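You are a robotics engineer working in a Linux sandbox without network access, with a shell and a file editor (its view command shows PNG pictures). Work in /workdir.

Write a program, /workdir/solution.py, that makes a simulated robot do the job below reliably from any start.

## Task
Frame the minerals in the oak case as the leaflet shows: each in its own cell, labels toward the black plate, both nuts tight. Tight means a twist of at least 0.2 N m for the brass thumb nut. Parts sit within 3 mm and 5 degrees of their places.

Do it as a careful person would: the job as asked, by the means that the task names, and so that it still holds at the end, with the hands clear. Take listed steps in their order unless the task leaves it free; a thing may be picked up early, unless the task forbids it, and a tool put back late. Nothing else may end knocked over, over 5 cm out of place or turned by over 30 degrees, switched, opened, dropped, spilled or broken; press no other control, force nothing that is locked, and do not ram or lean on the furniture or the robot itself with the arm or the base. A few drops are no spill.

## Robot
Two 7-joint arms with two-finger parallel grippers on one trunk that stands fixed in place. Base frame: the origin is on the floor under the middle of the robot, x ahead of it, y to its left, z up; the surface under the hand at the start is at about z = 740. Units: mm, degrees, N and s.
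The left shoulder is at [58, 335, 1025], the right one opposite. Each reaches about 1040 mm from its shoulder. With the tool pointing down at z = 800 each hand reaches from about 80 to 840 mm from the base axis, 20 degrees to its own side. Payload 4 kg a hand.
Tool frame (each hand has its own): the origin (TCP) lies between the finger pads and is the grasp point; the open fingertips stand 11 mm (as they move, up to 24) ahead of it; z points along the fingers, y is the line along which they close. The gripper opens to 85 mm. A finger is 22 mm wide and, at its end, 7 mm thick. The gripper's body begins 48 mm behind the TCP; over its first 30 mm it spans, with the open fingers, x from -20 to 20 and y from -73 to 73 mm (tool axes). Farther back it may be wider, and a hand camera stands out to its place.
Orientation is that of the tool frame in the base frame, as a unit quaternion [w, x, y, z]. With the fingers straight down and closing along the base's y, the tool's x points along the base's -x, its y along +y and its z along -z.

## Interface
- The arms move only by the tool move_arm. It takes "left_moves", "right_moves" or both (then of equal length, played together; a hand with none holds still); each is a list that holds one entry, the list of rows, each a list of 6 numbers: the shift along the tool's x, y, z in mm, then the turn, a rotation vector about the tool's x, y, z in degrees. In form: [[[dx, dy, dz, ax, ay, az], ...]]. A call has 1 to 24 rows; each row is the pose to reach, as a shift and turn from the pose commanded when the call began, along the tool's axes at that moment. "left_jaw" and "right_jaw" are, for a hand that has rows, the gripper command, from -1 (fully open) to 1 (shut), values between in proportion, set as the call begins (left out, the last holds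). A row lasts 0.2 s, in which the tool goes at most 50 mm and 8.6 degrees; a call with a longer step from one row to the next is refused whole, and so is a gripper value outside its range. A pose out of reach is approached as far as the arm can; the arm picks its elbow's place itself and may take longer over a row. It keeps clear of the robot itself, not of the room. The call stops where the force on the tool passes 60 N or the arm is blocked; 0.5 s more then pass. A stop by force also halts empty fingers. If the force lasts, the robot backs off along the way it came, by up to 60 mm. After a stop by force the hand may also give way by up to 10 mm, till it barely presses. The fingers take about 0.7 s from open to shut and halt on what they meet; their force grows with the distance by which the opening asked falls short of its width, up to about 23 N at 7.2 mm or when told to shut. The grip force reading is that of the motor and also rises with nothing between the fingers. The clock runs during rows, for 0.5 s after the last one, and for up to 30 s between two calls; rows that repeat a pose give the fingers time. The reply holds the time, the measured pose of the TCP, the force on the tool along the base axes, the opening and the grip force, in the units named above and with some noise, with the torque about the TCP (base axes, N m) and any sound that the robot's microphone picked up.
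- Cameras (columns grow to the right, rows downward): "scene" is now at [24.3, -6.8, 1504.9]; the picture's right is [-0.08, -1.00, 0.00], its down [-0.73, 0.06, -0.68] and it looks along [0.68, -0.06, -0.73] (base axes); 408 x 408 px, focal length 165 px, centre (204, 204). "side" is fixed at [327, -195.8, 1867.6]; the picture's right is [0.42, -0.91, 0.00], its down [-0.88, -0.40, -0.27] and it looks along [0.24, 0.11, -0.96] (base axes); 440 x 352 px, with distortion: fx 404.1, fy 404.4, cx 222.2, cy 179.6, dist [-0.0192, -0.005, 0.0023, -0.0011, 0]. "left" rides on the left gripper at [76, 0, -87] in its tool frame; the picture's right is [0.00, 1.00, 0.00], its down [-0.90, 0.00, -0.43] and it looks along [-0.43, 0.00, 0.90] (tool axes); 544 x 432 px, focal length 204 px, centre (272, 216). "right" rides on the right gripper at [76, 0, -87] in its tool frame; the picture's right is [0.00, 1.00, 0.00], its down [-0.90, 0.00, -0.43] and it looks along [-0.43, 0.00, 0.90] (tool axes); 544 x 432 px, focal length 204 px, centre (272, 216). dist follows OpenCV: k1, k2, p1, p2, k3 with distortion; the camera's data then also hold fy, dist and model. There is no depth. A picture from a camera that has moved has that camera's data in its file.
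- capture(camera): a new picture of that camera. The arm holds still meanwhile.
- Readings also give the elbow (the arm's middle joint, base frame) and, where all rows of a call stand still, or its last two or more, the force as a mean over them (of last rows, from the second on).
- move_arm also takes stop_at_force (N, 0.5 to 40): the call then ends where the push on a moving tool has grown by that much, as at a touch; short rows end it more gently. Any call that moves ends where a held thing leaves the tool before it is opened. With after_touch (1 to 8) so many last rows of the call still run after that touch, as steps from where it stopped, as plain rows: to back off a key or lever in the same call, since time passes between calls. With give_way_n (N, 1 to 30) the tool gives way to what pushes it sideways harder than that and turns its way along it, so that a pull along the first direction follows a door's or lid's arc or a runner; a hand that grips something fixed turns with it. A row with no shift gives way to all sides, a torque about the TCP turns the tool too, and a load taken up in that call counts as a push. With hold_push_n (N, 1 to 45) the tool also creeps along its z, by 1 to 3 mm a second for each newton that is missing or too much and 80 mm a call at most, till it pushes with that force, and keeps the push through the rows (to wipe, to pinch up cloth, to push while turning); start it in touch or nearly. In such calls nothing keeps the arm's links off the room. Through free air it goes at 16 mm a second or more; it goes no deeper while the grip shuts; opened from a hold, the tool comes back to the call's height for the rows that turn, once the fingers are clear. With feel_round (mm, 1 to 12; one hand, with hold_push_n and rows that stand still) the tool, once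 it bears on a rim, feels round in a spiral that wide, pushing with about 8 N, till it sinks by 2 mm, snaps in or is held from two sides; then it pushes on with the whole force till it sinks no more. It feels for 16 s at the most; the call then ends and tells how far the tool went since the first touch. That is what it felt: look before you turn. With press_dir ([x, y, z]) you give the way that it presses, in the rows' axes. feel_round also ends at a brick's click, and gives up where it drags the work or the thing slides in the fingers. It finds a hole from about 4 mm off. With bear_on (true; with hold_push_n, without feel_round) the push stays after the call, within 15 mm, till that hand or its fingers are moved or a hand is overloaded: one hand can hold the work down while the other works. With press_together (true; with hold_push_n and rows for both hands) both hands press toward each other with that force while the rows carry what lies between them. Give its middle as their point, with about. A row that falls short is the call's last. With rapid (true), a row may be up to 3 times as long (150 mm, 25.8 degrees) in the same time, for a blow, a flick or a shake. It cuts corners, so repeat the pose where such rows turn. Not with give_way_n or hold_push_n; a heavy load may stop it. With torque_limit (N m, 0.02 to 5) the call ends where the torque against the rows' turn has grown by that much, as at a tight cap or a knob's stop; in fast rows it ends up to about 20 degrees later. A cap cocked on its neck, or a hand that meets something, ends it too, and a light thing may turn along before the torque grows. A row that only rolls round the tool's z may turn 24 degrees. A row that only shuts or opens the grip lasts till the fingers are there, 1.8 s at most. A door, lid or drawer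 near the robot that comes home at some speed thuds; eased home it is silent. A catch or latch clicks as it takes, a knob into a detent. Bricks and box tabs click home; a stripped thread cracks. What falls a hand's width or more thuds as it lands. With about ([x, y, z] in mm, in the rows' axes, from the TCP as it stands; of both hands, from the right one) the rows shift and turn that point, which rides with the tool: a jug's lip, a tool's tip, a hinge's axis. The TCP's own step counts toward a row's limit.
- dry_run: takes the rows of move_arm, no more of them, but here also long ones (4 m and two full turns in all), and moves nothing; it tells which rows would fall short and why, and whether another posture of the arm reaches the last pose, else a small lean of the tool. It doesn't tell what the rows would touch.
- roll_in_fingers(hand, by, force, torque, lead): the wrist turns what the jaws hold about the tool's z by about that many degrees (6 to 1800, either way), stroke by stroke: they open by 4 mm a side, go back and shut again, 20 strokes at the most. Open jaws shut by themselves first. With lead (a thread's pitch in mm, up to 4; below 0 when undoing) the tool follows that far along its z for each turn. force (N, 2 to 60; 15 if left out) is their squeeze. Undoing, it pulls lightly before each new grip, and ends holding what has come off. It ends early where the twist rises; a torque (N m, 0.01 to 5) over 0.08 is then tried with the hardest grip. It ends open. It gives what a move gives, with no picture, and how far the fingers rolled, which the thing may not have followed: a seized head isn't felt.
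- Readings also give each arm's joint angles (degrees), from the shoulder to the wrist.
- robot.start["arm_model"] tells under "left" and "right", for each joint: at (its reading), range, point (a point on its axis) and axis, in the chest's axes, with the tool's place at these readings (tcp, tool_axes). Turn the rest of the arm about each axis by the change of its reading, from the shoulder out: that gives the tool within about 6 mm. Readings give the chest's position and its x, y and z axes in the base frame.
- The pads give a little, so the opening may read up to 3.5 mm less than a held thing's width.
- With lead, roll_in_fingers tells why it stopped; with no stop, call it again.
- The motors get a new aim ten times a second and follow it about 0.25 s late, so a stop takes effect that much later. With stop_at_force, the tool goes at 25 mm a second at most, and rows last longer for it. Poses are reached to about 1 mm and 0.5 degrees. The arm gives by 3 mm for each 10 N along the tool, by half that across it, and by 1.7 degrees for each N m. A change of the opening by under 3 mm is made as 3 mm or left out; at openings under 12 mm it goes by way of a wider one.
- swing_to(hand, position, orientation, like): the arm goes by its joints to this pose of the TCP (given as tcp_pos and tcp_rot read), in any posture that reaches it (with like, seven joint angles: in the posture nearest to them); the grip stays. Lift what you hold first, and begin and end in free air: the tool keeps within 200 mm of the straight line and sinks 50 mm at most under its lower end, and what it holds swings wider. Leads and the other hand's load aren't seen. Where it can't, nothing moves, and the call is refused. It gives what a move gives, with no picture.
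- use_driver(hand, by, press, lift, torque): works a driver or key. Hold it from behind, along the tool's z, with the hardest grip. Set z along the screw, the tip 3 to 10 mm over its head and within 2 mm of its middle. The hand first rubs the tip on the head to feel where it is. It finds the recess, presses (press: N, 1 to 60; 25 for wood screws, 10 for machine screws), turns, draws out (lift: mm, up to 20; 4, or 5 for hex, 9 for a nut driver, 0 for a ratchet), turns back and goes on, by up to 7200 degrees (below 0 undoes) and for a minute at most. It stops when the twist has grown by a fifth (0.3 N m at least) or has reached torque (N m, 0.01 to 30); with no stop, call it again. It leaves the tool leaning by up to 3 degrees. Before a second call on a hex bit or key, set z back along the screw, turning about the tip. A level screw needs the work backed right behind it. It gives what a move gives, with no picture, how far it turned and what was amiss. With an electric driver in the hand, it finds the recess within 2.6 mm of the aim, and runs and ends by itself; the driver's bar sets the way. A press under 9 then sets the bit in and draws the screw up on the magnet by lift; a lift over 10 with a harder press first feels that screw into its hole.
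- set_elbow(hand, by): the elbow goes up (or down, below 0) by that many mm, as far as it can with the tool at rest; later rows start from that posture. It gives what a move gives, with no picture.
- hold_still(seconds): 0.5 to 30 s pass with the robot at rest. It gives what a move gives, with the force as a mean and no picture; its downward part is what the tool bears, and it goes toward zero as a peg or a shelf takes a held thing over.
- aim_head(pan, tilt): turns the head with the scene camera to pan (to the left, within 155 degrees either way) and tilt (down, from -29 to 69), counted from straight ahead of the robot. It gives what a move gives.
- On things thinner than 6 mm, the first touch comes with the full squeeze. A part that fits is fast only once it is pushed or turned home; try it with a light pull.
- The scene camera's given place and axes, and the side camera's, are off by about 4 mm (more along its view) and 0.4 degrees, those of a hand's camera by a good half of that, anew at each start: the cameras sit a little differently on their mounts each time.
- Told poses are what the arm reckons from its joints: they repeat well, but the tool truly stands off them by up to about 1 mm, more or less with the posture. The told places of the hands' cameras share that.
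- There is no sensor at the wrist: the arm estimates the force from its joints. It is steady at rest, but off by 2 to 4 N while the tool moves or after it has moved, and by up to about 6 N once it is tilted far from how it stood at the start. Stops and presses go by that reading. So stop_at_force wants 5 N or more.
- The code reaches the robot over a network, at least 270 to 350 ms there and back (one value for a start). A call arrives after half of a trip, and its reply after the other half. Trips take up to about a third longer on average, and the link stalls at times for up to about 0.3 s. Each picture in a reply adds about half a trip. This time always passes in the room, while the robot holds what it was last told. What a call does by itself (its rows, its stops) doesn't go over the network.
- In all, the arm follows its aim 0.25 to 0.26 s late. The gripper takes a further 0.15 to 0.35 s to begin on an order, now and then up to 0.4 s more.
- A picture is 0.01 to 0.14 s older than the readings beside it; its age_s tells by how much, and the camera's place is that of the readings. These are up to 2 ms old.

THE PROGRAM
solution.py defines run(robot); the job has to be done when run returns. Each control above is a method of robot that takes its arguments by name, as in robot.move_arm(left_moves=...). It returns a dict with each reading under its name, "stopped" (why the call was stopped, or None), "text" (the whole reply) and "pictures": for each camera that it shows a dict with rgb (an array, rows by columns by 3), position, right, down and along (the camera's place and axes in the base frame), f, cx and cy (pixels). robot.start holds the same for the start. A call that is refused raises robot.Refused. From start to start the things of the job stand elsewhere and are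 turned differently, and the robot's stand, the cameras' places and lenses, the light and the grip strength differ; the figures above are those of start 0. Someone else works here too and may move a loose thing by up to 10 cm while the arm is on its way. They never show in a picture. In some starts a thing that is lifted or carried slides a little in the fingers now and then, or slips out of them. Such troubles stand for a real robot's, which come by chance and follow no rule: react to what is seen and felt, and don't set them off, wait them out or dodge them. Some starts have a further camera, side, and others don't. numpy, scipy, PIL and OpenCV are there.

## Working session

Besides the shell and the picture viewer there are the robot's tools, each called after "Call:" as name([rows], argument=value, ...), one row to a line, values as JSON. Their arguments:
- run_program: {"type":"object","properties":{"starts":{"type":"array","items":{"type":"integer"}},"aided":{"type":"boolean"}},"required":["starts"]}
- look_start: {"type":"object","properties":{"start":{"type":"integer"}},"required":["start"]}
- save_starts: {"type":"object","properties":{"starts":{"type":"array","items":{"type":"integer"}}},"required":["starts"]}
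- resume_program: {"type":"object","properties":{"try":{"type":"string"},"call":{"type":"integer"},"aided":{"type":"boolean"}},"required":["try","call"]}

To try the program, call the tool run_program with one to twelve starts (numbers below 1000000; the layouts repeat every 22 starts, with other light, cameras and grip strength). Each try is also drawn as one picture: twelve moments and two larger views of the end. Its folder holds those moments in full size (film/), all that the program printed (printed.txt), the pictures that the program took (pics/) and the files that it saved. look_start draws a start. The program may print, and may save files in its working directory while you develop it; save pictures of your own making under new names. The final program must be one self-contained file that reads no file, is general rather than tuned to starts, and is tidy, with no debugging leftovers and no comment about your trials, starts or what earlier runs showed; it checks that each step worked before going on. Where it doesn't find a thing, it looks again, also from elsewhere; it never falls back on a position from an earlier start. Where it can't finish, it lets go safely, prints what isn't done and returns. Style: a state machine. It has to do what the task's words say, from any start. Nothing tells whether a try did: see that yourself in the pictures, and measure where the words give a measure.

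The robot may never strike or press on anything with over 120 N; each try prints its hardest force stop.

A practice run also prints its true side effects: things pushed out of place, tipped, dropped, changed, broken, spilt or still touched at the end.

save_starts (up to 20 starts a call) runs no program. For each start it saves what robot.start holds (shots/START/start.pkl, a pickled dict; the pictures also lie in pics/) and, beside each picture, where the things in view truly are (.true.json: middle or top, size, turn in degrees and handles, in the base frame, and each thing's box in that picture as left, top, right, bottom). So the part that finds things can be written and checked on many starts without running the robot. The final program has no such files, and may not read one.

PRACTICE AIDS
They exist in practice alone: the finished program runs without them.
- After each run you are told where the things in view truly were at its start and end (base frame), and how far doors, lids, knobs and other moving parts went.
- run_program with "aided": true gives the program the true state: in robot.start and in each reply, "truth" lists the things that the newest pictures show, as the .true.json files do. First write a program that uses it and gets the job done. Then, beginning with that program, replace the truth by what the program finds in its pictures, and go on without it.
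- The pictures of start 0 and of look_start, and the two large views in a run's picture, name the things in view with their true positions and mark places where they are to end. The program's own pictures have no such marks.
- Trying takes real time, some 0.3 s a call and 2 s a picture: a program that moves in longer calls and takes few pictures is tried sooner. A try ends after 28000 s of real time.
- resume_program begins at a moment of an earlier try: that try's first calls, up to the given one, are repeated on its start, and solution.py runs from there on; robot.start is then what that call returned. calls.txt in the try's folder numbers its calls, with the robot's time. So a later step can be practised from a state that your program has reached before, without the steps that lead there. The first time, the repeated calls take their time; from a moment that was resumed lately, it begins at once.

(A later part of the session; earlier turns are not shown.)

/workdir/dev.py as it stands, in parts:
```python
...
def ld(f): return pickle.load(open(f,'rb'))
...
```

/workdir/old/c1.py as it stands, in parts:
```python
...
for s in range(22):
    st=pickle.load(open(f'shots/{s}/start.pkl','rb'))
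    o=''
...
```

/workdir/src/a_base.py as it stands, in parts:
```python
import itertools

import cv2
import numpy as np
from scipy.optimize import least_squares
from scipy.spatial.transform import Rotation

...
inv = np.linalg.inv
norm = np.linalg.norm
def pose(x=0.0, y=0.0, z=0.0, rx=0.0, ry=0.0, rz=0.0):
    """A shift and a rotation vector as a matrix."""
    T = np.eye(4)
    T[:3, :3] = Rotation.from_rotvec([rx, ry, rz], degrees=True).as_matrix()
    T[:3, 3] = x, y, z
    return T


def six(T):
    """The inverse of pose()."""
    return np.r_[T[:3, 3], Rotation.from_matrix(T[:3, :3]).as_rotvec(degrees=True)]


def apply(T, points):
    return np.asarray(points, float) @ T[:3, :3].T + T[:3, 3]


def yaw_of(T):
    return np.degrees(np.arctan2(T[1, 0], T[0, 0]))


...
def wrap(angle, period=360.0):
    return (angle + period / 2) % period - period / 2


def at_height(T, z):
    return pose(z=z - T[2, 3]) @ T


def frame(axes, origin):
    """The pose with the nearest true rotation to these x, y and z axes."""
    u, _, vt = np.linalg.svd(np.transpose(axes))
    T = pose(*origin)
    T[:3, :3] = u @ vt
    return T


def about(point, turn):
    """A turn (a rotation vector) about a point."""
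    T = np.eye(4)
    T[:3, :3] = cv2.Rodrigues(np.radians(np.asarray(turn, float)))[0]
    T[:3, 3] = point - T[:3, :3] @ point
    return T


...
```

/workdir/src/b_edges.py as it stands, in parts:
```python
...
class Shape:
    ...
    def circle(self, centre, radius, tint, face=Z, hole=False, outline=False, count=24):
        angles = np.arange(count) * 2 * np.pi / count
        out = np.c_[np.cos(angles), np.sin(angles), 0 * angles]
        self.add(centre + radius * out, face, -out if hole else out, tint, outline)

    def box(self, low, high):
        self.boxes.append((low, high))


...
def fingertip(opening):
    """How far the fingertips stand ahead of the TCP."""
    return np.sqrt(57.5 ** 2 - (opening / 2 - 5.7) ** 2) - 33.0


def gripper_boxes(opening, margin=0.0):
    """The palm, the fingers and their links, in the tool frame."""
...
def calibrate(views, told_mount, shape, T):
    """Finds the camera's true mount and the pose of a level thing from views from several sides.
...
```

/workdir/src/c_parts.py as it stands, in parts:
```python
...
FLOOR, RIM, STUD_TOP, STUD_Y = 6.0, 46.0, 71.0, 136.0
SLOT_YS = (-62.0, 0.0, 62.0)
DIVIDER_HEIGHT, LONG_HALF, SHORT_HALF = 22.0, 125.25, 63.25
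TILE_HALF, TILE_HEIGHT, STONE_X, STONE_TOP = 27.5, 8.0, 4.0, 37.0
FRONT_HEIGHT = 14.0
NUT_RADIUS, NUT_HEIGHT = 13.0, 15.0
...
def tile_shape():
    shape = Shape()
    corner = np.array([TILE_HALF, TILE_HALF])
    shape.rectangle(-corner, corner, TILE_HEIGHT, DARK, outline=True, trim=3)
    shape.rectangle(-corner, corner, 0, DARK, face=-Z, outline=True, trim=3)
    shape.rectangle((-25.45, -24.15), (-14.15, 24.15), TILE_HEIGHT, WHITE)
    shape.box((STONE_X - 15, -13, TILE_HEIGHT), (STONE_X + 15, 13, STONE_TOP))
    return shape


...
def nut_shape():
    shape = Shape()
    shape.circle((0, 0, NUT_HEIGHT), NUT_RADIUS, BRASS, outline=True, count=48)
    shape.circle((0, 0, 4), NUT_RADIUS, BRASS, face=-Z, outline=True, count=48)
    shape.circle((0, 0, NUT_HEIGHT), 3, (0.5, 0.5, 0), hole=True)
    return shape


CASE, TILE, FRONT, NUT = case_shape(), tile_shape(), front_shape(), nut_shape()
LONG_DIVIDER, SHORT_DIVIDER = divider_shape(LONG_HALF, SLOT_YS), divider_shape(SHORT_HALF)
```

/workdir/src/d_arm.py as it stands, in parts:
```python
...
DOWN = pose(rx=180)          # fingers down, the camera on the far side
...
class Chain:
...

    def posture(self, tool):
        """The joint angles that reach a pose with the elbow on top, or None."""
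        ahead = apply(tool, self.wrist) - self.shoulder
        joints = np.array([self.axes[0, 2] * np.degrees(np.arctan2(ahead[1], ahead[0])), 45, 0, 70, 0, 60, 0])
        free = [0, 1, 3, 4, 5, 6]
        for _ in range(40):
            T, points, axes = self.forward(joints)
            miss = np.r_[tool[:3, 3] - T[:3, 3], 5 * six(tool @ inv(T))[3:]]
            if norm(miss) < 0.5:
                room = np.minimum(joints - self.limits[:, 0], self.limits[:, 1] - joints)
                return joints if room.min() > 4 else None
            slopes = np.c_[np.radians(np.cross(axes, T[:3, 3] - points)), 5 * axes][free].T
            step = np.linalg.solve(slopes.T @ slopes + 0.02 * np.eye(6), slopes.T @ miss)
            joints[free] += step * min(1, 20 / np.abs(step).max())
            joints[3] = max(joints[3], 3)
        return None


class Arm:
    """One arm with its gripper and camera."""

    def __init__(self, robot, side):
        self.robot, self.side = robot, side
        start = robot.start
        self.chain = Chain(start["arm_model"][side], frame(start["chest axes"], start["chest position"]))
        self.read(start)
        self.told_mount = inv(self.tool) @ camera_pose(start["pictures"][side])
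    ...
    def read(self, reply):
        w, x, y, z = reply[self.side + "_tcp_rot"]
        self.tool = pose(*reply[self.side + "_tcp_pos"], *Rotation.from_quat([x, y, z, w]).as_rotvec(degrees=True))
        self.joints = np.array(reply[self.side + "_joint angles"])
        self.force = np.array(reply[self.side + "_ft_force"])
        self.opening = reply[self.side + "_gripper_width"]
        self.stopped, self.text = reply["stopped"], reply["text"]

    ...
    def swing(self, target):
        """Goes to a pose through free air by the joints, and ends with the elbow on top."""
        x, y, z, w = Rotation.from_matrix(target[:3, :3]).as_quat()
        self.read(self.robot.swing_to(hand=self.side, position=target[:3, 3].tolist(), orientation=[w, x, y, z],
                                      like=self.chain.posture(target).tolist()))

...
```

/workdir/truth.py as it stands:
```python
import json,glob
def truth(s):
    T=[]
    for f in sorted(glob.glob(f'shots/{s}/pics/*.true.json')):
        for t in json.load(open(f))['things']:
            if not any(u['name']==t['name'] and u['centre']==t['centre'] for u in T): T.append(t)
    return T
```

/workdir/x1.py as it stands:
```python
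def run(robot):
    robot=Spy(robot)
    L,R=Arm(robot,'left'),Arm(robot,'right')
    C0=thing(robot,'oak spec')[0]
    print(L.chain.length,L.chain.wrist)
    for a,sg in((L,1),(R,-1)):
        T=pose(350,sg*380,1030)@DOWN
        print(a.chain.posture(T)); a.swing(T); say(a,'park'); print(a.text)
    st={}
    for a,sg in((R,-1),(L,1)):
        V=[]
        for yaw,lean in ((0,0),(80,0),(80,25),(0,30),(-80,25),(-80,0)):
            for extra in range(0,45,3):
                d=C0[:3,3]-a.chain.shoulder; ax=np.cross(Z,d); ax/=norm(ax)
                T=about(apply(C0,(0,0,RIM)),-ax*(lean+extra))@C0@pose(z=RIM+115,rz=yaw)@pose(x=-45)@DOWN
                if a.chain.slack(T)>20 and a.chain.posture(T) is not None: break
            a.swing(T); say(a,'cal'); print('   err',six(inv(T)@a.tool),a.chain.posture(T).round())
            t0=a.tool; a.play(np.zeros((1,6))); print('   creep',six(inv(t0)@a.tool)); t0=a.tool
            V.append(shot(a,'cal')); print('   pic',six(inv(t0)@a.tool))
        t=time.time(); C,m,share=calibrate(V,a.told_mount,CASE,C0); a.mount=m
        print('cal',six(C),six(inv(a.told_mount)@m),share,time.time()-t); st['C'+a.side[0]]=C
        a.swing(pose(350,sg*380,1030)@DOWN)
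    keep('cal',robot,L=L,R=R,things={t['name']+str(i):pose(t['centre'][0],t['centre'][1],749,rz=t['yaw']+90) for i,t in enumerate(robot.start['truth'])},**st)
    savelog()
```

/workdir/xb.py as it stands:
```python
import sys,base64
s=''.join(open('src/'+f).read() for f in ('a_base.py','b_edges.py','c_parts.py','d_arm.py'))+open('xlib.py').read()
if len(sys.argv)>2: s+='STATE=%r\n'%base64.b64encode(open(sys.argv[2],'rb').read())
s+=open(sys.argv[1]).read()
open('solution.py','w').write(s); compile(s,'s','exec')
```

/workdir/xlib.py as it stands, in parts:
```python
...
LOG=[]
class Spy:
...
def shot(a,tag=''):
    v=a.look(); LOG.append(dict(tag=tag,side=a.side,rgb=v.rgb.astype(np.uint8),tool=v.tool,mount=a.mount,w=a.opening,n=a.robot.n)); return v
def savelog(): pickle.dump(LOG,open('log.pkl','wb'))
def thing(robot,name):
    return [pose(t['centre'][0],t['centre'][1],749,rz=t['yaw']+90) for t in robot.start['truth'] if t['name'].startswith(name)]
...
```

```bash
cd /workdir; python3 - <<'E'
import re
s=open('src/c_parts.py').read()
s=s.replace("""    shape.box((STONE_X - 15, -13, TILE_HEIGHT), (STONE_X + 15, 13, STONE_TOP))
""","""    shape.box((STONE_X - 15, -13, TILE_HEIGHT), (STONE_X + 15, 13, STONE_TOP))
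    shape.box((*-corner, 0), (*corner, TILE_HEIGHT - 0.1))
""")
s=s.replace("""    shape.circle((0, 0, NUT_HEIGHT), 3, (0.5, 0.5, 0), hole=True)
""","""    shape.circle((0, 0, NUT_HEIGHT), 3, (0.5, 0.5, 0), hole=True)
    for x, y in ((12, 5), (9, 9), (5, 12)):
        shape.box((-x, -y, 4), (x, y, NUT_HEIGHT - 0.1))
""")
open('src/c_parts.py','w').write(s)
s=open('src/a_base.py').read()
s=s.replace("import itertools\n","import itertools\nfrom collections import namedtuple\n").replace("from scipy.optimize import least_squares\n","from scipy.optimize import linear_sum_assignment\n")
s=s.replace('''def frame(axes''','''def raised(T, height):
    return pose(z=height) @ T


def frame(axes''')
open('src/a_base.py','w').write(s)
E
cat > src/f_plan.py <<'E'
# ----------------------------------------------------------------------------
# Choosing a hand and a grip
# ----------------------------------------------------------------------------

CARRY_HEIGHT = STUD_TOP + 12          # of a carried part's underside above the board
LEAST_SLACK = 10.0

# hand: the tool's pose in the part's frame. tilt: how far a standing part is tipped as the fingers shut on it.
Grip = namedtuple("Grip", "cost hand tilt")
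# width: between the pads. opening: on the way to the part. turns: those that leave the part the same.
# entry: the height above its place at which it meets its guides. marks: the points that meet them.
Kind = namedtuple("Kind", "shape width opening turns entry marks grips")
Plan = namedtuple("Plan", "arm grip place")


def grip(x, y, depth, turn, pitch, width, tilt=0.0, cost=0.0):
    """Fingertips at x, y and no lower than depth, leaning away from the camera by pitch."""
    depth += 11 * np.sin(np.radians(abs(pitch)))
    hand = pose(x, y, depth, rz=turn) @ pose(ry=-pitch) @ DOWN @ pose(z=-fingertip(width))
    return Grip(cost + abs(pitch) / 10 + abs(tilt) / 2, hand, about(8 * Z, tilt * Y))


def divider_grips(offsets, pitches):
    return [grip(0, y, 8, turn, pitch, 4, tilt, cost=abs(y) / 20 - min(pitch, 0) / 20)
            for y, turn, pitch, tilt in itertools.product(offsets, (90, -90), pitches, (0, 6, -6))]


LONG = Kind(LONG_DIVIDER, 4.0, 18.0, (0, 180), RIM - FLOOR, [(0, -LONG_HALF, 0), (0, LONG_HALF, 0)],
            divider_grips((0, -12, 12), range(15, 46, 5)))
SHORT = Kind(SHORT_DIVIDER, 4.0, 18.0, (0, 180), RIM - FLOOR, [(0, -SHORT_HALF, 0), (0, SHORT_HALF, 0)],
             divider_grips((-42, -34, -26, -18, 18, 26, 34, 42), range(-30, 51, 5)))
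SPECIMEN = Kind(TILE, 23.0, 38.0, (0,), RIM - FLOOR, [(-TILE_HALF, 0, 0), (TILE_HALF, 0, 0)],
                [grip(STONE_X, 0, TILE_HEIGHT + 4, turn, pitch, 22, cost=turn / 180)
                 for turn in (0, 180) for pitch in range(-30, 41, 5)])
GLAZED = Kind(FRONT, 14.0, 30.0, (0, 180), STUD_TOP - RIM, [(0, -STUD_Y, 0), (0, STUD_Y, 0)],
              [grip(x, 0, 5, turn, pitch, 14) for x in (-67, 67) for turn in (90, -90) for pitch in range(20, 41, 5)])
THUMB_NUT = Kind(NUT, 26.0, 44.0, (0,), STUD_TOP - RIM - FRONT_HEIGHT, [(0, 0, 0)],
                 [grip(0, 0, 4.5, 0, pitch, 26) for pitch in range(0, 41, 10)])


def hand_points(opening):
    """Points all over the gripper, its camera and the wrist, in the tool frame."""
    boxes = [*gripper_boxes(opening), ((38, -25, -120), (95, 25, -78)), ((-45, -45, -220), (45, 45, -140))]
    points = []
    for low, high in boxes:
        grid = np.stack(np.meshgrid(*(np.linspace(a, b, int((b - a) / 6) + 2) for a, b in zip(low, high))), -1)
        points.append(grid[((grid == low) | (grid == high)).any(-1)])
    return np.concatenate(points)


def is_clear(points, board, obstacles, margin=1.5):
    """Whether these points stay above the board and out of the obstacles."""
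    points = points[points[:, 2] < board + CARRY_HEIGHT]
    if (points[:, 2] < board + margin).any():
        return False
    for T, boxes in obstacles:
        local, boxes = apply(inv(T), points)[:, None], np.asarray(boxes)
        if ((local > boxes[:, 0] - margin) & (local < boxes[:, 1] + margin)).all(2).any():
            return False
    return True


def best_plan(arms, kind, grips, starts, places, board, obstacles):
    """The easiest way to take a part from one of the start poses to one of the places, or None."""
    options = []
    for arm, choice, start, place in itertools.product(arms, grips, starts, places):
        pick, put = start @ choice.tilt @ choice.hand, place @ choice.hand
        high = at_height(place, board + CARRY_HEIGHT) @ choice.hand
        slack = min(arm.chain.slack(T) for T in (pick, raised(pick, 40), put, high))
        gains = arm.chain.slack(pick) >= arm.chain.slack(start @ choice.hand)
        if slack > LEAST_SLACK and gains:
            options.append((choice.cost + max(0.0, 40 - slack) / 12 - slack / 1e3, arm, choice, start, place))
    wide, narrow = hand_points(kind.opening), hand_points(kind.width + 5)
    for _, arm, choice, start, place in sorted(options, key=lambda option: option[0]):
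        pick, put = start @ choice.tilt @ choice.hand, place @ choice.hand
        if is_clear(apply(pick, wide), board, obstacles) and is_clear(apply(put, narrow), board, obstacles):
            first, last = arm.chain.posture(pick), arm.chain.posture(put)
            if first is not None and last is not None:
                if max(abs(first[6]), abs(last[6])) < 160 and abs(first[6] - last[6]) < 170:
                    return start, Plan(arm, choice, place)
    return None


E
cat > tplan.py <<'E'
exec(open('dev.py').read()); exec(open('src/f_plan.py').read())
from truth import truth
import sys,time,types
names=['amethyst','pyrite','malachite','rose','jasper','lapis','calcite','obsidian']
for s in (map(int,sys.argv[1:]) if sys.argv[1:] else range(22)):
    T=truth(s); st=ld(f'shots/{s}/start.pkl'); t0=time.time()
    arms=[Arm(types.SimpleNamespace(start=st),x) for x in ('left','right')]
    get=lambda n:[pose(t['centre'][0],t['centre'][1],749,rz=t['yaw']+90) for t in T if t['name'].startswith(n)]
    C=get('oak spec')[0]
    parts=[[LONG,get('long')[0],pose(z=FLOOR)]]+[[SHORT,P,pose(y=y,z=FLOOR,rz=90)] for P,y in zip(sorted(get('short'),key=lambda P:P[1,3]),SLOT_YS)]
    parts+=[[SPECIMEN,get(n)[0],pose(31 if i<4 else -31,93-62*(i%4),FLOOR)] for i,n in enumerate(names)]
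    parts+=[[GLAZED,get('glazed')[0],pose(z=RIM)]]+[[THUMB_NUT,P,pose(y=y,z=60)] for P,y in zip(get('brass'),(136,-136))]
    out=[]
    for p in parts:
        k=p[0]; obs=[(C,CASE.boxes)]+[(q[1],q[0].shape.boxes) for q in parts if q is not p]
        if k is THUMB_NUT: r=best_plan(arms,k,k.grips[:1],[p[1]@pose(rz=a) for a in range(0,360,45)],[C@p[2]@pose(rz=a) for a in range(0,360,45)],749,obs)
        else: r=best_plan(arms,k,k.grips,[p[1]],[C@p[2]@pose(rz=a) for a in k.turns],749,obs)
        if r is None: out.append('NONE')
        else:
            st_,pl=r; H=pl.grip.hand; tipp=apply(H,(0,0,fingertip(k.width)))
            pitch=np.degrees(np.arcsin(H[2,0])); turn=yaw_of(H)
            sl=min(pl.arm.chain.slack(st_@pl.grip.tilt@H),pl.arm.chain.slack(raised(pl.place@H,60)))
            out.append(f"{pl.arm.side[0].upper()}{turn:.0f}/{pitch:.0f}"+(f"y{tipp[1]:.0f}" if abs(tipp[1])>1 else '')+('t' if abs(pl.grip.tilt[0,2])>.01 else '')+(f"s{sl:.0f}" if sl<30 else ''))
        p[1]=C@p[2]
    print(s,' '.join(out).replace('-0','0'),round(time.time()-t0,1))
E
python3 tplan.py
```

```text
0 R90/15 R90/0y-18 R90/15y-18 L-90/20y18 L0/0 R0/0 L0/10 NONE L0/0 L0/0 L0/0 L0/10 R-90/20 R0/0 R0/0 1.0
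1 R90/15 R90/0y-18 R90/15y-18 L-90/5y18 L0/0 L0/0 L0/0 L0/5 L0/0 L0/0 L0/0 L0/0 R-90/20 R0/0 R0/0 0.7
2 L-90/20 NONE L-90/25y18t L-90/0y18t L0/0 L0/0 L0/0 L0/5 L0/0 L0/0 L0/0 L0/0 R-90/20 NONE R0/0 0.6
3 R90/15 R90/0y-18s27 L-90/25y18 L-90/5y18 L0/0 L0/0 L0/0 L0/10 L0/0 L0/0 L0/0 L0/0 R-90/20 R0/0 R0/0 0.6
4 R90/15 R90/0y-18 R90/0y-18 L-90/20y18 L0/0 R0/0 L0/10 R0/10s24 L0/0 L0/0 R0/0 R0/10 R-90/20 R0/0 R0/0 0.7
5 R90/15 R90/0y-18 R90/5y-18 L-90/10y18 L0/0 L0/0 L0/0 L0/10 L0/0 L0/0 L0/0 L0/0 R-90/20 R0/0 R0/0 0.6
6 R90/15 R90/0y-18 R90/20y-18 L-90/25y18s16 L0/0 R0/0 L0/10 NONE L0/0 L0/0 L0/0 L0/10 R-90/20 R0/0 R0/0 1.0
7 R90/15 R90/0y-18 R90/15y-18s24 L-90/5y18 L0/0 R0/0 L0/0 L0/10 L0/0 L0/0 L0/0 L0/5 R-90/20 R0/0 R0/0 1.0
8 R90/15 R90/0y-18 R90/25y-18 R90/30y-26ts12 L0/0 L0/0 L0/10 L0/10 L0/0 L0/10 L0/0 L0/0 R-90/20 NONE R0/0 1.0
9 R90/20 R90/0y-18t R90/25y-18t L-90/10y18ts17 L0/0 L0/0 L0/10 L0/10s18 L0/0 L0/0 L0/0 L0/5 R-90/20 R0/0s16 R0/0 0.6
10 L-90/15 R90/5y-18ts19 L-90/20y18 L-90/0y18 L0/0 L0/0 L0/0 L0/0 L0/0 L0/0 L0/0 L0/0 R-90/20 NONE R0/0 0.6
11 R90/15 R90/0y-18s19 L-90/25y18 L-90/0y18 L0/0 R0/0 L0/5 L0/10s23 L0/0 L0/0 L0/0 L0/5 R-90/20 R0/0 R0/0 0.6
12 R90/15 R90/0y-18 R90/20y-18 L-90/10y18t L0/0 R0/0 L0/5 L0/10s24 L0/0 L0/0 L0/0 L0/5 R-90/20 R0/0 R0/0 0.7
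13 R90/15 R90/0y-18 R90/10y-18s21 R90/20y-18ts28 L0/10 R0/0 L0/25 NONE L0/0 L0/10 R0/5 R0/20 R-90/20 R0/0 R0/0 0.8
14 R90/15 R90/0y-18s20 R90/20y-18s15 L-90/20y18s28 L0/0 R0/0 L0/10 L0/10s15 L0/0 L0/0 L0/0 L0/10 R-90/20 R0/0 R0/0 0.9
15 R90/15 R90/0y-18 R90/20y-18 L-90/10y18s19 L0/0 L0/0 L0/0 L0/10 L0/0 L0/0 L0/0 L0/0 R-90/20 R0/0 R0/0 0.9
16 R90/15 R90/0y-18 R90/15y-18 R90/25y-18ts24 L0/0 L0/0 L0/5 L0/10 L0/0 L0/5 L0/0 L0/0 R-90/20 R0/0s27 R0/0 1.1
17 R90/15 R90/0y-18s26 R90/15y-18s17 L-90/20y18t L0/0 R0/0 L0/15 NONE L0/0 L0/0 L0/5 L0/15 R-90/20 R0/0 R0/0 0.8
18 R90/15 R90/0y-18 R90/0y-18 R90/20y-18 L0/0 R0/0 L0/5 L0/10 L0/0 L0/0 L0/0 L0/5 R-90/20 R0/0 R0/0 0.6
19 R90/15 R90/0y-18 R90/5y-18s16 L-90/25y18s19 L0/0 R0/0 L0/20 R0/10s18 L0/0 L0/0 R0/0 R0/15 R-90/20 R0/0 R0/0 0.7
20 L-90/15 R90/0y-18t L-90/20y18 L-90/0y18 L0/0 L0/0 L0/0 L0/0 L0/0 L0/0 L0/0 L0/0 R-90/20 R0/0s13 R0/0 0.6
21 R90/15 R90/0y-18 R90/20y-18s30 R90/25y-18ts24 L0/0 R0/0 L0/15 NONE L0/0 L0/5 L0/5 L0/15 R-90/20 R0/0 R0/0 0.8
```

```bash
cd /workdir; cat > t.py <<'E'
exec(open('dev.py').read()); exec(open('src/f_plan.py').read())
from truth import truth
import sys,time,types
s=2
T=truth(s); st=ld(f'shots/{s}/start.pkl')
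arms=[Arm(types.SimpleNamespace(start=st),x) for x in ('left','right')]
get=lambda n:[pose(t['centre'][0],t['centre'][1],749,rz=t['yaw']+90) for t in T if t['name'].startswith(n)]
C=get('oak spec')[0]; S=sorted(get('short'),key=lambda P:P[1,3]); P=S[0]
obs=[(C,CASE.boxes),(C@pose(z=FLOOR),LONG_DIVIDER.boxes)]
obs0=obs+[(q,NUT.boxes) for q in get('brass')]+[(get('glazed')[0],FRONT.boxes)]
wide,narrow=hand_points(18),hand_points(9)
for a in arms:
  for pitch in (30,35,40,45,50,55):
    row=[]
    for y in (-42,-34,-26,-18,18,26,34,42):
        turn=90 if a.side=='right' else -90
        g=grip(0,y,8,turn,pitch,4,-6); pick=P@g.tilt@g.hand
        cl=''.join(str(int(any(is_clear(apply(C@pose(y=sy,z=FLOOR,rz=90+r)@g.hand,narrow),749,obs) and a.chain.slack(C@pose(y=sy,z=80,rz=90+r)@g.hand)>10 and (q:=a.chain.posture(C@pose(y=sy,z=FLOOR,rz=90+r)@g.hand)) is not None for r in (0,180)))) for sy in SLOT_YS)
        row.append(f"{a.chain.slack(pick):4.0f}{'c' if is_clear(apply(pick,wide),749,obs0) else '-'}{cl}")
    print(a.side,pitch,*row,a.chain.posture(pick))
E
python3 t.py
```

```text
left 30  -35c111  -31c111  -28c111  -24c000  -10c111   -7c111   -4c000   -1c000 None
left 35  -25c111  -22c111  -19c111  -15c000   -2c111    1c000    4c000    6c000 [  9.61  82.16   0.    16.48 -33.98  67.42  82.74]
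left 40  -17c111  -14c111  -11c111   -8c000    5c111    7c000   10c000   12c000 [  7.83  81.23   0.    21.81 -40.9   64.65  89.42]
left 45  -11c111   -8c111   -5c000   -3c000    9c000   11c000   14c000   16c000 [  6.15  81.63   0.    24.42 -47.62  63.85  95.46]
left 50   -7c111   -4c111   -2c000    1c000   12c000   14c000   16c000   18c000 [  4.58  82.65   0.    25.93 -54.07  64.12 101.11]
left 55   -5c010   -3c000   -0c000    2c000   12c000   14c000   16c000   18c000 [  3.16  84.58   0.    25.63 -59.97  65.54 105.71]
right 30  -54c000  -53c000  -53c111  -53c111  -54c000  -55c111  -55c111  -56c111 None
right 35  -56c000  -55c000  -55c000  -55c111  -55c000  -55c111  -55c111  -56c111 None
right 40  -59c000  -59c000  -58c000  -58c111  -56c000  -56c111  -56c111  -57c111 None
right 45  -64c000  -63c000  -62c000  -61c000  -59c000  -59c000  -59c111  -59c111 None
right 50  -69c000  -68c000  -67c000  -66c000  -63c000  -63c000  -63c111  -62c111 None
right 55  -76c000  -74c000  -73c000  -72c000  -69c000  -68c000  -67c000  -67c010 None
```

```bash
cd /workdir; cat > src/f_plan.py <<'E'
# ----------------------------------------------------------------------------
# Choosing a hand and a grip
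# ----------------------------------------------------------------------------

CARRY_HEIGHT = STUD_TOP + 12          # of a carried part's underside above the board
LEAST_SLACK = 7.0

# hand: the tool's pose in the part's frame. tilt: how far a standing part is tipped as the fingers shut on it.
Grip = namedtuple("Grip", "cost hand tilt")
# width: between the pads. opening: on the way to the part. turns: those that leave the part the same.
# entry: the height above its place at which it meets its guides. marks: the points that meet them.
Kind = namedtuple("Kind", "shape width opening turns entry marks grips")
Plan = namedtuple("Plan", "cost arm grip start place")


def grip(x, y, depth, turn, pitch, width, tilt=0.0, cost=0.0):
    """Fingertips at x, y and no lower than depth, leaning away from the camera by pitch."""
    depth += 11 * np.sin(np.radians(abs(pitch)))
    hand = pose(x, y, depth, rz=turn) @ pose(ry=-pitch) @ DOWN @ pose(z=-fingertip(width))
    return Grip(cost + abs(pitch) / 10 + abs(tilt) / 2, hand, about(8 * Z, tilt * Y))


def divider_grips(offsets, pitches):
    return [grip(0, y, 8, 90, pitch, 4, tilt, cost=abs(y) / 20 - min(pitch, 0) / 10)
            for y, pitch, tilt in itertools.product(offsets, pitches, (0, 4, -4, 7, -7))]


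LONG = Kind(LONG_DIVIDER, 4.0, 18.0, (0, 180), RIM - FLOOR, [(0, -LONG_HALF, 0), (0, LONG_HALF, 0)],
            divider_grips((0, -12, 12), range(15, 46, 5)))
SHORT = Kind(SHORT_DIVIDER, 4.0, 18.0, (0, 180), RIM - FLOOR, [(0, -SHORT_HALF, 0), (0, SHORT_HALF, 0)],
             divider_grips((-34, -26, -18, 18, 26, 34), range(-30, 51, 5)))
SPECIMEN = Kind(TILE, 23.0, 38.0, (0,), RIM - FLOOR, [(-TILE_HALF, 0, 0), (TILE_HALF, 0, 0)],
                [grip(STONE_X, 0, TILE_HEIGHT + 4, turn, pitch, 22, cost=turn / 90)
                 for turn in (0, 180) for pitch in range(-30, 41, 5)])
GLAZED = Kind(FRONT, 14.0, 30.0, (0, 180), STUD_TOP - RIM, [(0, -STUD_Y, 0), (0, STUD_Y, 0)],
              [grip(x, 0, 5, 90, pitch, 14) for x in (-67, 67) for pitch in range(20, 41, 5)])
THUMB_NUT = Kind(NUT, 26.0, 44.0, range(0, 360, 45), STUD_TOP - RIM - FRONT_HEIGHT, [(0, 0, 0)],
                 [grip(0, 0, 4.5, 0, pitch, 26) for pitch in range(0, 41, 10)])


@functools.cache
def hand_points(opening):
    """Points all over the gripper, its camera and the wrist, in the tool frame."""
    boxes = [*gripper_boxes(opening), ((38, -25, -120), (95, 25, -78)), ((-45, -45, -220), (45, 45, -140))]
    points = []
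    for low, high in boxes:
        grid = np.stack(np.meshgrid(*(np.linspace(a, b, int((b - a) / 6) + 2) for a, b in zip(low, high))), -1)
        points.append(grid[((grid == low) | (grid == high)).any(-1)])
    return np.concatenate(points)


def is_clear(points, board, obstacles, margin=1.5):
    """Whether these points stay above the board and out of the obstacles."""
    points = points[points[:, 2] < board + CARRY_HEIGHT]
    if (points[:, 2] < board + margin).any():
        return False
    for T, boxes in obstacles:
        local, boxes = apply(inv(T), points)[:, None], np.asarray(boxes)
        if ((local > boxes[:, 0] - margin) & (local < boxes[:, 1] + margin)).all(2).any():
            return False
    return True


def best_plan(arms, kind, grips, start, place, board, obstacles):
    """The easiest way to take a part from the start to the place, or None."""
    starts, places = ([T @ pose(rz=turn) for turn in kind.turns] for T in (start, place))
    options = []
    for arm, choice in itertools.product(arms, grips):
        slack = arm.chain.slack
        for start in starts:
            pick = start @ choice.tilt @ choice.hand
            room = min(slack(pick), slack(raised(pick, 40)))
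            if room < LEAST_SLACK or slack(pick) < slack(start @ choice.hand) - 1e-6:
                continue
            for place in places:
                put, high = place @ choice.hand, at_height(place, board + CARRY_HEIGHT) @ choice.hand
                least = min(room, slack(put), slack(high))
                turning = abs(wrap(yaw_of(put) - yaw_of(pick))) / 400 + abs(yaw_of(put)) / 2000
                if least > LEAST_SLACK:
                    cost = choice.cost + max(0.0, 40 - least) / 12 - least / 1000 + turning
                    options.append(Plan(cost, arm, choice, start, place))
    for plan in sorted(options, key=lambda option: option.cost):
        pick, put = plan.start @ plan.grip.tilt @ plan.grip.hand, plan.place @ plan.grip.hand
        if (is_clear(apply(pick, hand_points(kind.opening)), board, obstacles)
                and is_clear(apply(put, hand_points(kind.width + 5)), board, obstacles)):
            first, last = plan.arm.chain.posture(pick), plan.arm.chain.posture(put)
            if first is not None and last is not None:
                if max(abs(first[6]), abs(last[6])) < 160 and abs(first[6] - last[6]) < 170:
                    return plan
    return None


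def free_spots(area, board, obstacles):
    """Points of the area (a convex outline) with room for a specimen or a nut."""
    room = np.array([(x, y, 5) for x in range(-40, 41, 4) for y in range(-40, 41, 4)])
    (x0, y0), (x1, y1) = area.min(0), area.max(0)
    return [(x, y) for x in np.arange(x0, x1, 15.0) for y in np.arange(y0, y1, 15.0)
            if cv2.pointPolygonTest(area, (float(x), float(y)), False) >= 0
            and is_clear(room + (x, y, board), board, obstacles)]


E
sed -i 's/^import itertools/import functools\nimport itertools/' src/a_base.py
python3 - <<'E'
s=open('tplan.py').read()
a=s.index("        if k is THUMB_NUT"); b=s.index("        p[1]=C@p[2]")
s=s[:a]+'''        G=k.grips[:1] if k is THUMB_NUT else k.grips
        def d(pl):
            H=pl.grip.hand; tipp=apply(H,(0,0,fingertip(k.width)))
            pitch=np.degrees(np.arcsin(H[2,0])); turn=yaw_of(pl.place@H)-yaw_of(C)
            sl=min(pl.arm.chain.slack(pl.start@pl.grip.tilt@H),pl.arm.chain.slack(raised(pl.place@H,60)))
            return f"{pl.arm.side[0].upper()}{turn:.0f}/{pitch:.0f}"+(f"y{tipp[1]:.0f}" if abs(tipp[1])>1 else '')+(f't{abs(np.degrees(pl.grip.tilt[0,2])):.0f}' if abs(pl.grip.tilt[0,2])>.01 else '')+(f"s{sl:.0f}" if sl<30 else '')
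        pl=best_plan(arms,k,G,p[1],C@p[2],749,obs)
        if pl: out.append(d(pl))
        else:
            best=None
            sp=free_spots(area,749,obs+fixed+[(C,[((-74,-148,0),(74,148,46))])])
            for x,y in sp:
                S=pose(x,y,749,rz=yaw_of(C))
                b=best_plan(arms,k,G,S,C@p[2],749,obs); a=b and best_plan(arms,k,k.grips,p[1],S,749,obs)
                if a and (best is None or a.cost+b.cost<best[0]): best=(a.cost+b.cost,a,b,S)
            out.append(f'[{len(sp)} {d(best[1])} {apply(inv(C),best[3][:3,3])[:2].round()} {d(best[2])}]' if best else 'NONE%d'%len(sp))
'''+s[b:]
s=s.replace("    out=[]\n","    out=[]; area=cv2.convexHull(np.float32([p[1][:2,3] for p in parts]))[:,0]; fixed=[(p[1],[((-18,-100 if p[0] is LONG else -50,0),(18,100 if p[0] is LONG else 50,7))]) for p in parts[:4]]\n")
open('tplan.py','w').write(s)
E
python3 tplan.py
```

```text
0 R90/15 R0/0y-18 R0/15y-18 L0/20y-18 L0/0 R0/0 L0/10 [17 L0/0 [-53. 197.] R0/0] L0/0 L0/0 L0/0 L0/10 R90/20 R-45/0 R-45/0 1.2
1 R90/15 R0/0y-18 R0/15y-18 L0/5y-18 L0/0 L0/0 L0/0 L0/5 L0/0 L0/0 L0/0 L0/0 R90/20 R45/0 R45/0 0.3
2 L-90/20 [5 L-90/45y-18t7s13 [  60. -345.] R0/0y-18] L0/25y-18t4s21 L0/0y-18t4s25 L0/0 L0/0 L0/0 L0/5 L0/0 L0/0 L0/0 L0/0 R90/20 [184 L-90/10 [-64. 313.] L0/0] R45/0 5.3
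3 R90/15 R0/0y-18s27 L0/25y-18 L0/5y-18 L0/0 L0/0 L0/0 L0/10 L0/0 L0/0 L0/0 L0/0 R90/20 R-45/0 R-45/0 0.4
4 R90/15 R0/0y-18 R0/0y-18 L0/20y-18 L0/0 R0/0 L0/10 R0/10s24 L0/0 L0/0 R0/0 R0/10 R90/20 R45/0 R45/0 0.5
5 R90/15 R0/0y-18 R0/5y-18 L0/10y-18 L0/0 L0/0 L0/0 L0/10 L0/0 L0/0 L0/0 L0/0 R90/20 R45/0 R45/0 0.5
6 R90/15 R0/0y-18 R0/20y-18 L0/25y-18s16 L0/0 R0/0 L0/10 [22 L0/0 [-48. 191.] R0/0] L0/0 L0/0 L0/0 L0/10 R90/20 R45/0 R45/0 1.7
7 R90/15 R0/0y-18 R0/15y-18s24 L0/5y-18 L0/0 R0/0 L0/0 L0/10 L0/0 L0/0 L0/0 L0/5 R90/20 R-45/0 R-45/0 0.5
8 R90/15 R0/0y-18 R0/25y-18 R0/30y-18t7s13 L0/0 L0/0 L0/10 L0/10 L0/0 L0/10 L0/0 L0/0 R90/20 [182 L-90/10 [-61. 228.] L0/0] R45/0 7.5
9 R90/20 R0/0y-18t4s26 R0/25y-18t4s23 L0/5y-18t7s17 L0/0 L0/0 L0/10 L0/10s18 L0/0 L0/0 L0/0 L0/5 R90/20 R45/0s16 R45/0 0.3
10 L-90/15 R0/0y-18t7s20 L0/20y-18 L0/0y-18 L0/0 L0/0 L0/0 L0/0 L0/0 L0/0 L0/0 L0/0 R90/20 [181 R45/10 [-59. 229.] L0/0] R-45/0 4.8
11 R90/15 R0/0y-18s19 L0/25y-18 L0/0y-18 L0/0 R0/0 L0/5 L0/10s23 L0/0 L0/0 L0/0 L0/5 R90/20 R-45/0 R-45/0 0.3
12 R90/15 R0/0y-18 R0/20y-18 L0/10y-18t4s22 L0/0 R0/0 L0/5 L0/10s24 L0/0 L0/0 L0/0 L0/5 R90/20 R45/0 R45/0 0.3
13 R90/15 R0/0y-18 R0/10y-18s21 R0/25y-18t4s26 L0/10 R0/0 L0/25 [20 L0/0 [-56. 202.] R0/0] L0/0 L0/10 R0/5 R0/20 R90/20 R45/0 R45/0 1.1
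14 R90/15 R0/0y-18s20 R0/20y-18s15 L0/20y-18s28 L0/0 R0/0 L0/10 L0/10s15 L0/0 L0/0 L0/0 L0/10 R90/20 R-45/0 R-45/0 0.4
15 R90/15 R0/0y-18 R0/20y-18 L0/10y-18s19 L0/0 L0/0 L0/0 L0/10 L0/0 L0/0 L0/0 L0/0 R90/20 R45/0 R45/0 0.3
16 R90/15 R0/0y-18 R0/15y-18 R0/25y-18t4s15 L0/0 L0/0 L0/5 L0/10 L0/0 L0/5 L0/0 L0/0 R90/20 R45/0s27 R45/0 0.5
17 R90/15 R0/0y-18s26 R0/15y-18s17 L0/20y-18t4s22 L0/0 R0/0 L0/15 [22 L0/0 [-47. 192.] R0/0] L0/0 L0/0 L0/5 L0/15 R90/20 R45/0 R45/0 1.2
18 R90/15 R0/0y-18 R0/0y-18 R0/20y-18 L0/0 R0/0 L0/5 L0/10 L0/0 L0/0 L0/0 L0/5 R90/20 R45/0 R45/0 0.3
19 R90/15 R0/0y-18 R0/5y-18s16 L0/25y-18s19 L0/0 R0/0 L0/20 R0/10s18 L0/0 L0/0 R0/0 R0/15 R90/20 R45/0 R45/0 0.3
20 L-90/15 R0/0y-18t4s25 L0/20y-18 L0/0y-18 L0/0 L0/0 L0/0 L0/0 L0/0 L0/0 L0/0 L0/0 R90/20 R45/0s13 R-45/0 0.3
21 R90/15 R0/0y-18 R0/20y-18s30 R0/25y-18t4s14 L0/0 R0/0 L0/15 [21 L0/0 [-57. 202.] R0/0] L0/0 L0/5 L0/5 L0/15 R90/20 R45/0 R45/0 1.6
```

```bash
cd /workdir; cat > t.py <<'E'
exec(open('dev.py').read()); exec(open('src/f_plan.py').read())
from truth import truth
import sys,time,types
s=2
T=truth(s); st=ld(f'shots/{s}/start.pkl')
arms=[Arm(types.SimpleNamespace(start=st),x) for x in ('left','right')]
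get=lambda n:[pose(t['centre'][0],t['centre'][1],749,rz=t['yaw']+90) for t in T if t['name'].startswith(n)]
C=get('oak spec')[0]; S=sorted(get('short'),key=lambda P:P[1,3]); P=S[0]
obs=[(C,CASE.boxes),(C@pose(z=FLOOR),LONG_DIVIDER.boxes)]
obs0=obs+[(q,NUT.boxes) for q in get('brass')]+[(get('glazed')[0],FRONT.boxes)]+[(q,SHORT_DIVIDER.boxes) for q in S[1:]]
wide,narrow=hand_points(18),hand_points(9)
a=arms[0]
for dep in (8,11,14):
  for pitch in (35,40,45,50):
    row=[]
    for y in (-34,-26,-22,-18,-14,18,26,34):
        g=grip(0,y,dep,90,pitch,4,7); P2=P@pose(rz=180); pick=P2@g.tilt@g.hand
        cl=''.join(str(int(any(is_clear(apply(C@pose(y=sy,z=FLOOR,rz=90+r)@g.hand,narrow),749,obs) and a.chain.slack(C@pose(y=sy,z=80,rz=90+r)@g.hand)>10 and (q:=a.chain.posture(C@pose(y=sy,z=FLOOR,rz=90+r)@g.hand)) is not None for r in (0,180)))) for sy in SLOT_YS)
        row.append(f"{a.chain.slack(pick):4.0f}{'c' if is_clear(apply(pick,wide),749,obs0) else '-'}{cl}")
    print(dep,pitch,*row)
E
python3 t.py
```

```text
8 35    8c000    6c000    4c111    3c111    1c111  -11c000  -14c111  -17c111
8 40   14c000   11c000   10c000    9c111    8c111   -4c000   -7c111  -10c111
8 45   18c000   15c000   14c000   13c000   12c000    1c000   -1c000   -4c111
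8 50   20c000   17c000   16c000   15c000   14c000    5c000    2c000   -1c111
11 35    9c000    6c111    5c111    3c111    2c111  -11c000  -14c111  -17c111
11 40   14c000   12c000   11c000    9c111    8c111   -3c000   -6c111  -10c111
11 45   18c000   16c000   15c000   13c000   12c111    2c000   -1c111   -4c111
11 50   20c000   18c000   17c000   16c000   15c000    5c000    2c111   -0c111
14 35    9c000    6c111    5c111    3c111    2c111  -10c000  -14c111  -17c111
14 40   15c000   12c000   11c111   10c111    8c111   -3c000   -6c111   -9c111
14 45   19c000   16c000   15c111   14c111   13c111    2c000   -1c111   -3c111
14 50   21c000   19c000   17c000   16c000   15c110    6c000    3c111    0c111
```

```bash
cd /workdir; cat >> t.py <<'E'
g=grip(0,-18,8,90,40,4,7); pick=P2@g.tilt@g.hand
print(a.chain.slack(pick),a.chain.slack(raised(pick,40)),a.chain.posture(pick))
for r in (0,180):
    pl=C@pose(y=-62,z=FLOOR,rz=90+r); put=pl@g.hand; print(a.chain.slack(put),a.chain.slack(at_height(pl,749+83)@g.hand),a.chain.posture(put),is_clear(apply(put,narrow),749,obs0),is_clear(apply(put,hand_points(9.0)),749,obs))
print(best_plan(arms,SHORT,SHORT.grips,P,C@pose(y=-62,z=FLOOR,rz=90),749,obs0))
E
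python3 t.py | tail -22
```

```text
8 35    8c000    6c000    4c111    3c111    1c111  -11c000  -14c111  -17c111
8 40   14c000   11c000   10c000    9c111    8c111   -4c000   -7c111  -10c111
8 45   18c000   15c000   14c000   13c000   12c000    1c000   -1c000   -4c111
8 50   20c000   17c000   16c000   15c000   14c000    5c000    2c000   -1c111
11 35    9c000    6c111    5c111    3c111    2c111  -11c000  -14c111  -17c111
11 40   14c000   12c000   11c000    9c111    8c111   -3c000   -6c111  -10c111
11 45   18c000   16c000   15c000   13c000   12c111    2c000   -1c111   -4c111
11 50   20c000   18c000   17c000   16c000   15c000    5c000    2c111   -0c111
14 35    9c000    6c111    5c111    3c111    2c111  -10c000  -14c111  -17c111
14 40   15c000   12c000   11c111   10c111    8c111   -3c000   -6c111   -9c111
14 45   19c000   16c000   15c111   14c111   13c111    2c000   -1c111   -3c111
14 50   21c000   19c000   17c000   16c000   15c110    6c000    3c111    0c111
8.86079917497932 8.144607084557492 [  9.75  82.6    0.    18.67 -40.06  64.02  87.19]
-121.96185148881443 -125.50207707609331 None True True
251.4531511174127 245.207772927304 [  41.14   49.69    0.     99.87   86.2    29.59 -128.17] True True
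None
```

```bash
cd /workdir; python3 - <<'E'
s=open('src/d_arm.py').read()
s=s.replace('''    def posture(self, tool):
        """The joint angles that reach a pose with the elbow on top, or None."""
        ahead = apply(tool, self.wrist) - self.shoulder
        joints = np.array([self.axes[0, 2] * np.degrees(np.arctan2(ahead[1], ahead[0])), 45, 0, 70, 0, 60, 0])
''','''    def posture(self, tool, near=None):
        """The joint angles that reach a pose with the elbow on top, or None."""
        ahead = apply(tool, self.wrist) - self.shoulder
        bearing = self.axes[0, 2] * np.degrees(np.arctan2(ahead[1], ahead[0]))
        joints = np.array([bearing, 45, 0, 70, 0, 60, 0] if near is None else near)
''')
s=s.replace('''            joints[3] = max(joints[3], 3)
        return None
''','''            joints[3] = max(joints[3], 3)
        return None

    def can_go(self, start, end):
        """Whether the joints can follow the straight way between two poses."""
        joints, way = None, six(inv(start) @ end)
        for share in np.linspace(0, 1, 5):
            joints = self.posture(start @ pose(*share * way), joints)
            if joints is None or abs(joints[6]) > 160:
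                return False
        return True
''')
open('src/d_arm.py','w').write(s)
s=open('src/f_plan.py').read()
a=s.index("        if (is_clear(apply(pick"); b=s.index("def free_spots")
s=s[:a]+'''        if (is_clear(apply(pick, hand_points(kind.opening)), board, obstacles)
                and is_clear(apply(put, hand_points(kind.width + 5)), board, obstacles)
                and plan.arm.chain.can_go(pick, put)):
            return plan
    return None


'''+s[b:]
s=s.replace('''    (x0, y0), (x1, y1) = area.min(0), area.max(0)
''','''    solids = [(T, [(np.min(boxes, (0, 1)), np.max(boxes, (0, 1)))]) for T, boxes in obstacles]
    (x0, y0), (x1, y1) = area.min(0), area.max(0)
''').replace("room + (x, y, board), board, obstacles)]","room + (x, y, board), board, solids)]")
open('src/f_plan.py','w').write(s)
E
python3 tplan.py 0 2 8 10 13
```

```text
0 R90/15 R0/0y-18 R0/15y-18 L0/25y-18 L0/0 R0/0 L0/10 [16 L0/0 [-53. 197.] R0/0] L0/0 L0/0 L0/0 L0/10 R90/20 R-45/0 R-45/0 1.1
2 L-90/20 NONE2 L0/35y-18s10 L0/0y-18t4s25 L0/0 L0/0 L0/0 L0/5 L0/0 L0/0 L0/0 L0/0 R90/20 [179 L-90/10 [-64. 313.] L0/0] R45/0 5.3
8 R90/15 R0/0y-18 R0/25y-18 R0/40y-18t4s22 L0/0 L0/0 L0/10 L0/10 L0/0 L0/10 L0/0 L0/0 R90/20 [181 L-90/10 [-61. 228.] L0/0] R45/0 7.5
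10 L-90/15 R0/0y-18t7s20 L0/20y-18 L0/0y-18 L0/0 L0/0 L0/0 L0/0 L0/0 L0/0 L0/0 L0/0 R90/20 [181 R45/10 [-59. 229.] L0/0] R-45/0 5.2
13 R90/15 R0/0y-18 R0/10y-18s21 R0/30y-18s13 L0/10 R0/0 L0/25 [18 L0/0 [-56. 202.] R0/0] L0/0 L0/10 R0/5 R0/20 R90/20 R45/0 R45/0 1.0
```

```bash
cd /workdir; cat > t.py <<'E'
exec(open('dev.py').read()); exec(open('src/f_plan.py').read())
from truth import truth
import sys,time,types
s=2
T=truth(s); st=ld(f'shots/{s}/start.pkl')
arms=[Arm(types.SimpleNamespace(start=st),x) for x in ('left','right')]
get=lambda n:[pose(t['centre'][0],t['centre'][1],749,rz=t['yaw']+90) for t in T if t['name'].startswith(n)]
C=get('oak spec')[0]; S=sorted(get('short'),key=lambda P:P[1,3]); a=arms[0]
for P,g,y in ((S[0],grip(0,-18,8,90,40,4,7),-62),(S[1],grip(0,-18,8,90,25,4,4),0)):
  pick=P@pose(rz=180)@g.tilt@g.hand; put=C@pose(y=y,z=FLOOR,rz=270)@g.hand
  j=None; way=six(inv(pick)@put)
  for sh in np.linspace(0,1,11):
    Q=pick@pose(*sh*way); j=a.chain.posture(Q,j); print(round(sh,1),a.chain.slack(Q).round(),j)
E
python3 t.py | tail -22
```

```text
0.0 9.0 [  9.75  82.6    0.    18.67 -40.06  64.02  87.19]
0.1 56.0 [ 10.95  71.23   0.    45.94 -46.82  46.27  91.84]
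0.2 100.0 [ 12.66  64.84   0.    61.75 -54.96  33.79  94.26]
0.3 141.0 [ 14.95  60.3    0.    73.37 -66.29  23.35  98.2 ]
0.4 176.0 [ 17.81  56.89   0.    82.44 -85.03  14.61 108.33]
0.5 205.0 [  21.22   54.29    0.     89.35 -123.16    8.49  136.8 ]
0.6 228.0 None
0.7 244.0 [  29.24   51.06    0.     98.01  136.61   12.99 -144.64]
0.8 252.0 [  33.44   50.21    0.     99.94  115.21   18.45 -134.66]
0.9 255.0 [  37.47   49.78    0.    100.45   99.26   24.01 -130.09]
1.0 251.0 [  41.14   49.7     0.     99.82   86.12   29.65 -128.07]
0.0 21.0 [  2.87  75.01   0.    27.94 -25.29  69.65  86.38]
0.1 58.0 [  4.04  67.04   0.    46.53 -26.79  56.17  81.87]
0.2 93.0 [  5.59  61.63   0.    59.23 -27.93  45.66  75.49]
0.3 126.0 [  7.53  57.45   0.    69.13 -28.31  36.61  67.52]
0.4 156.0 [  9.88  54.09   0.    77.15 -27.11  28.66  57.27]
0.5 181.0 [ 12.63  51.39   0.    83.64 -22.66  21.86  43.16]
0.6 203.0 [ 15.72  49.25   0.    88.77 -12.1   16.68  22.41]
0.7 220.0 [19.13 47.64  0.   92.58  6.2  14.19 -6.56]
0.8 232.0 [ 22.69  46.46   0.    95.26  25.94  14.98 -37.29]
0.9 239.0 [ 26.28  45.69   0.    96.88  38.23  18.33 -60.73]
1.0 241.0 [ 29.77  45.29   0.    97.53  42.88  22.87 -76.6 ]
```

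```bash
cd /workdir; cat > x5.py <<'E'
def run(robot):
    robot=Spy(robot)
    L,R=Arm(robot,'left'),Arm(robot,'right')
    C0=thing(robot,'oak spec')[0]
    for a,sg in ((L,1),(R,-1)):
        a.swing(pose(350,sg*380,1030)@DOWN)
    for a,sg in((R,-1),(L,1)):
        V=[]
        for yaw,lean in ((0,0),(80,0),(80,25),(0,30),(-80,25),(-80,0)):
            for extra in range(0,45,3):
                d=C0[:3,3]-a.chain.shoulder; ax=np.cross(Z,d); ax/=norm(ax)
                T=about(apply(C0,(0,0,RIM)),-ax*(lean+extra))@C0@pose(z=RIM+115,rz=yaw)@pose(x=-45)@DOWN
                if a.chain.slack(T)>20 and a.chain.posture(T) is not None: break
            a.swing(T)
            V.append(shot(a,'cal'))
        C,m,share=calibrate(V,a.told_mount,CASE,C0); a.mount=m
        print('cal',six(C),six(inv(a.told_mount)@m),share)
        for x,y,z,p in ((470,110,1020,30),(470,400,1020,30),(600,260,980,25),(420,0,1000,35)):
            a.swing(pose(x,sg*y,z,ry=-p)@DOWN); shot(a,'look')
        a.swing(pose(350,sg*380,1030)@DOWN)
    LOG.append(dict(tag='truth',truth=robot.start['truth']))
    savelog()
E
python3 xb.py x5.py
```

```text
(no output)
```

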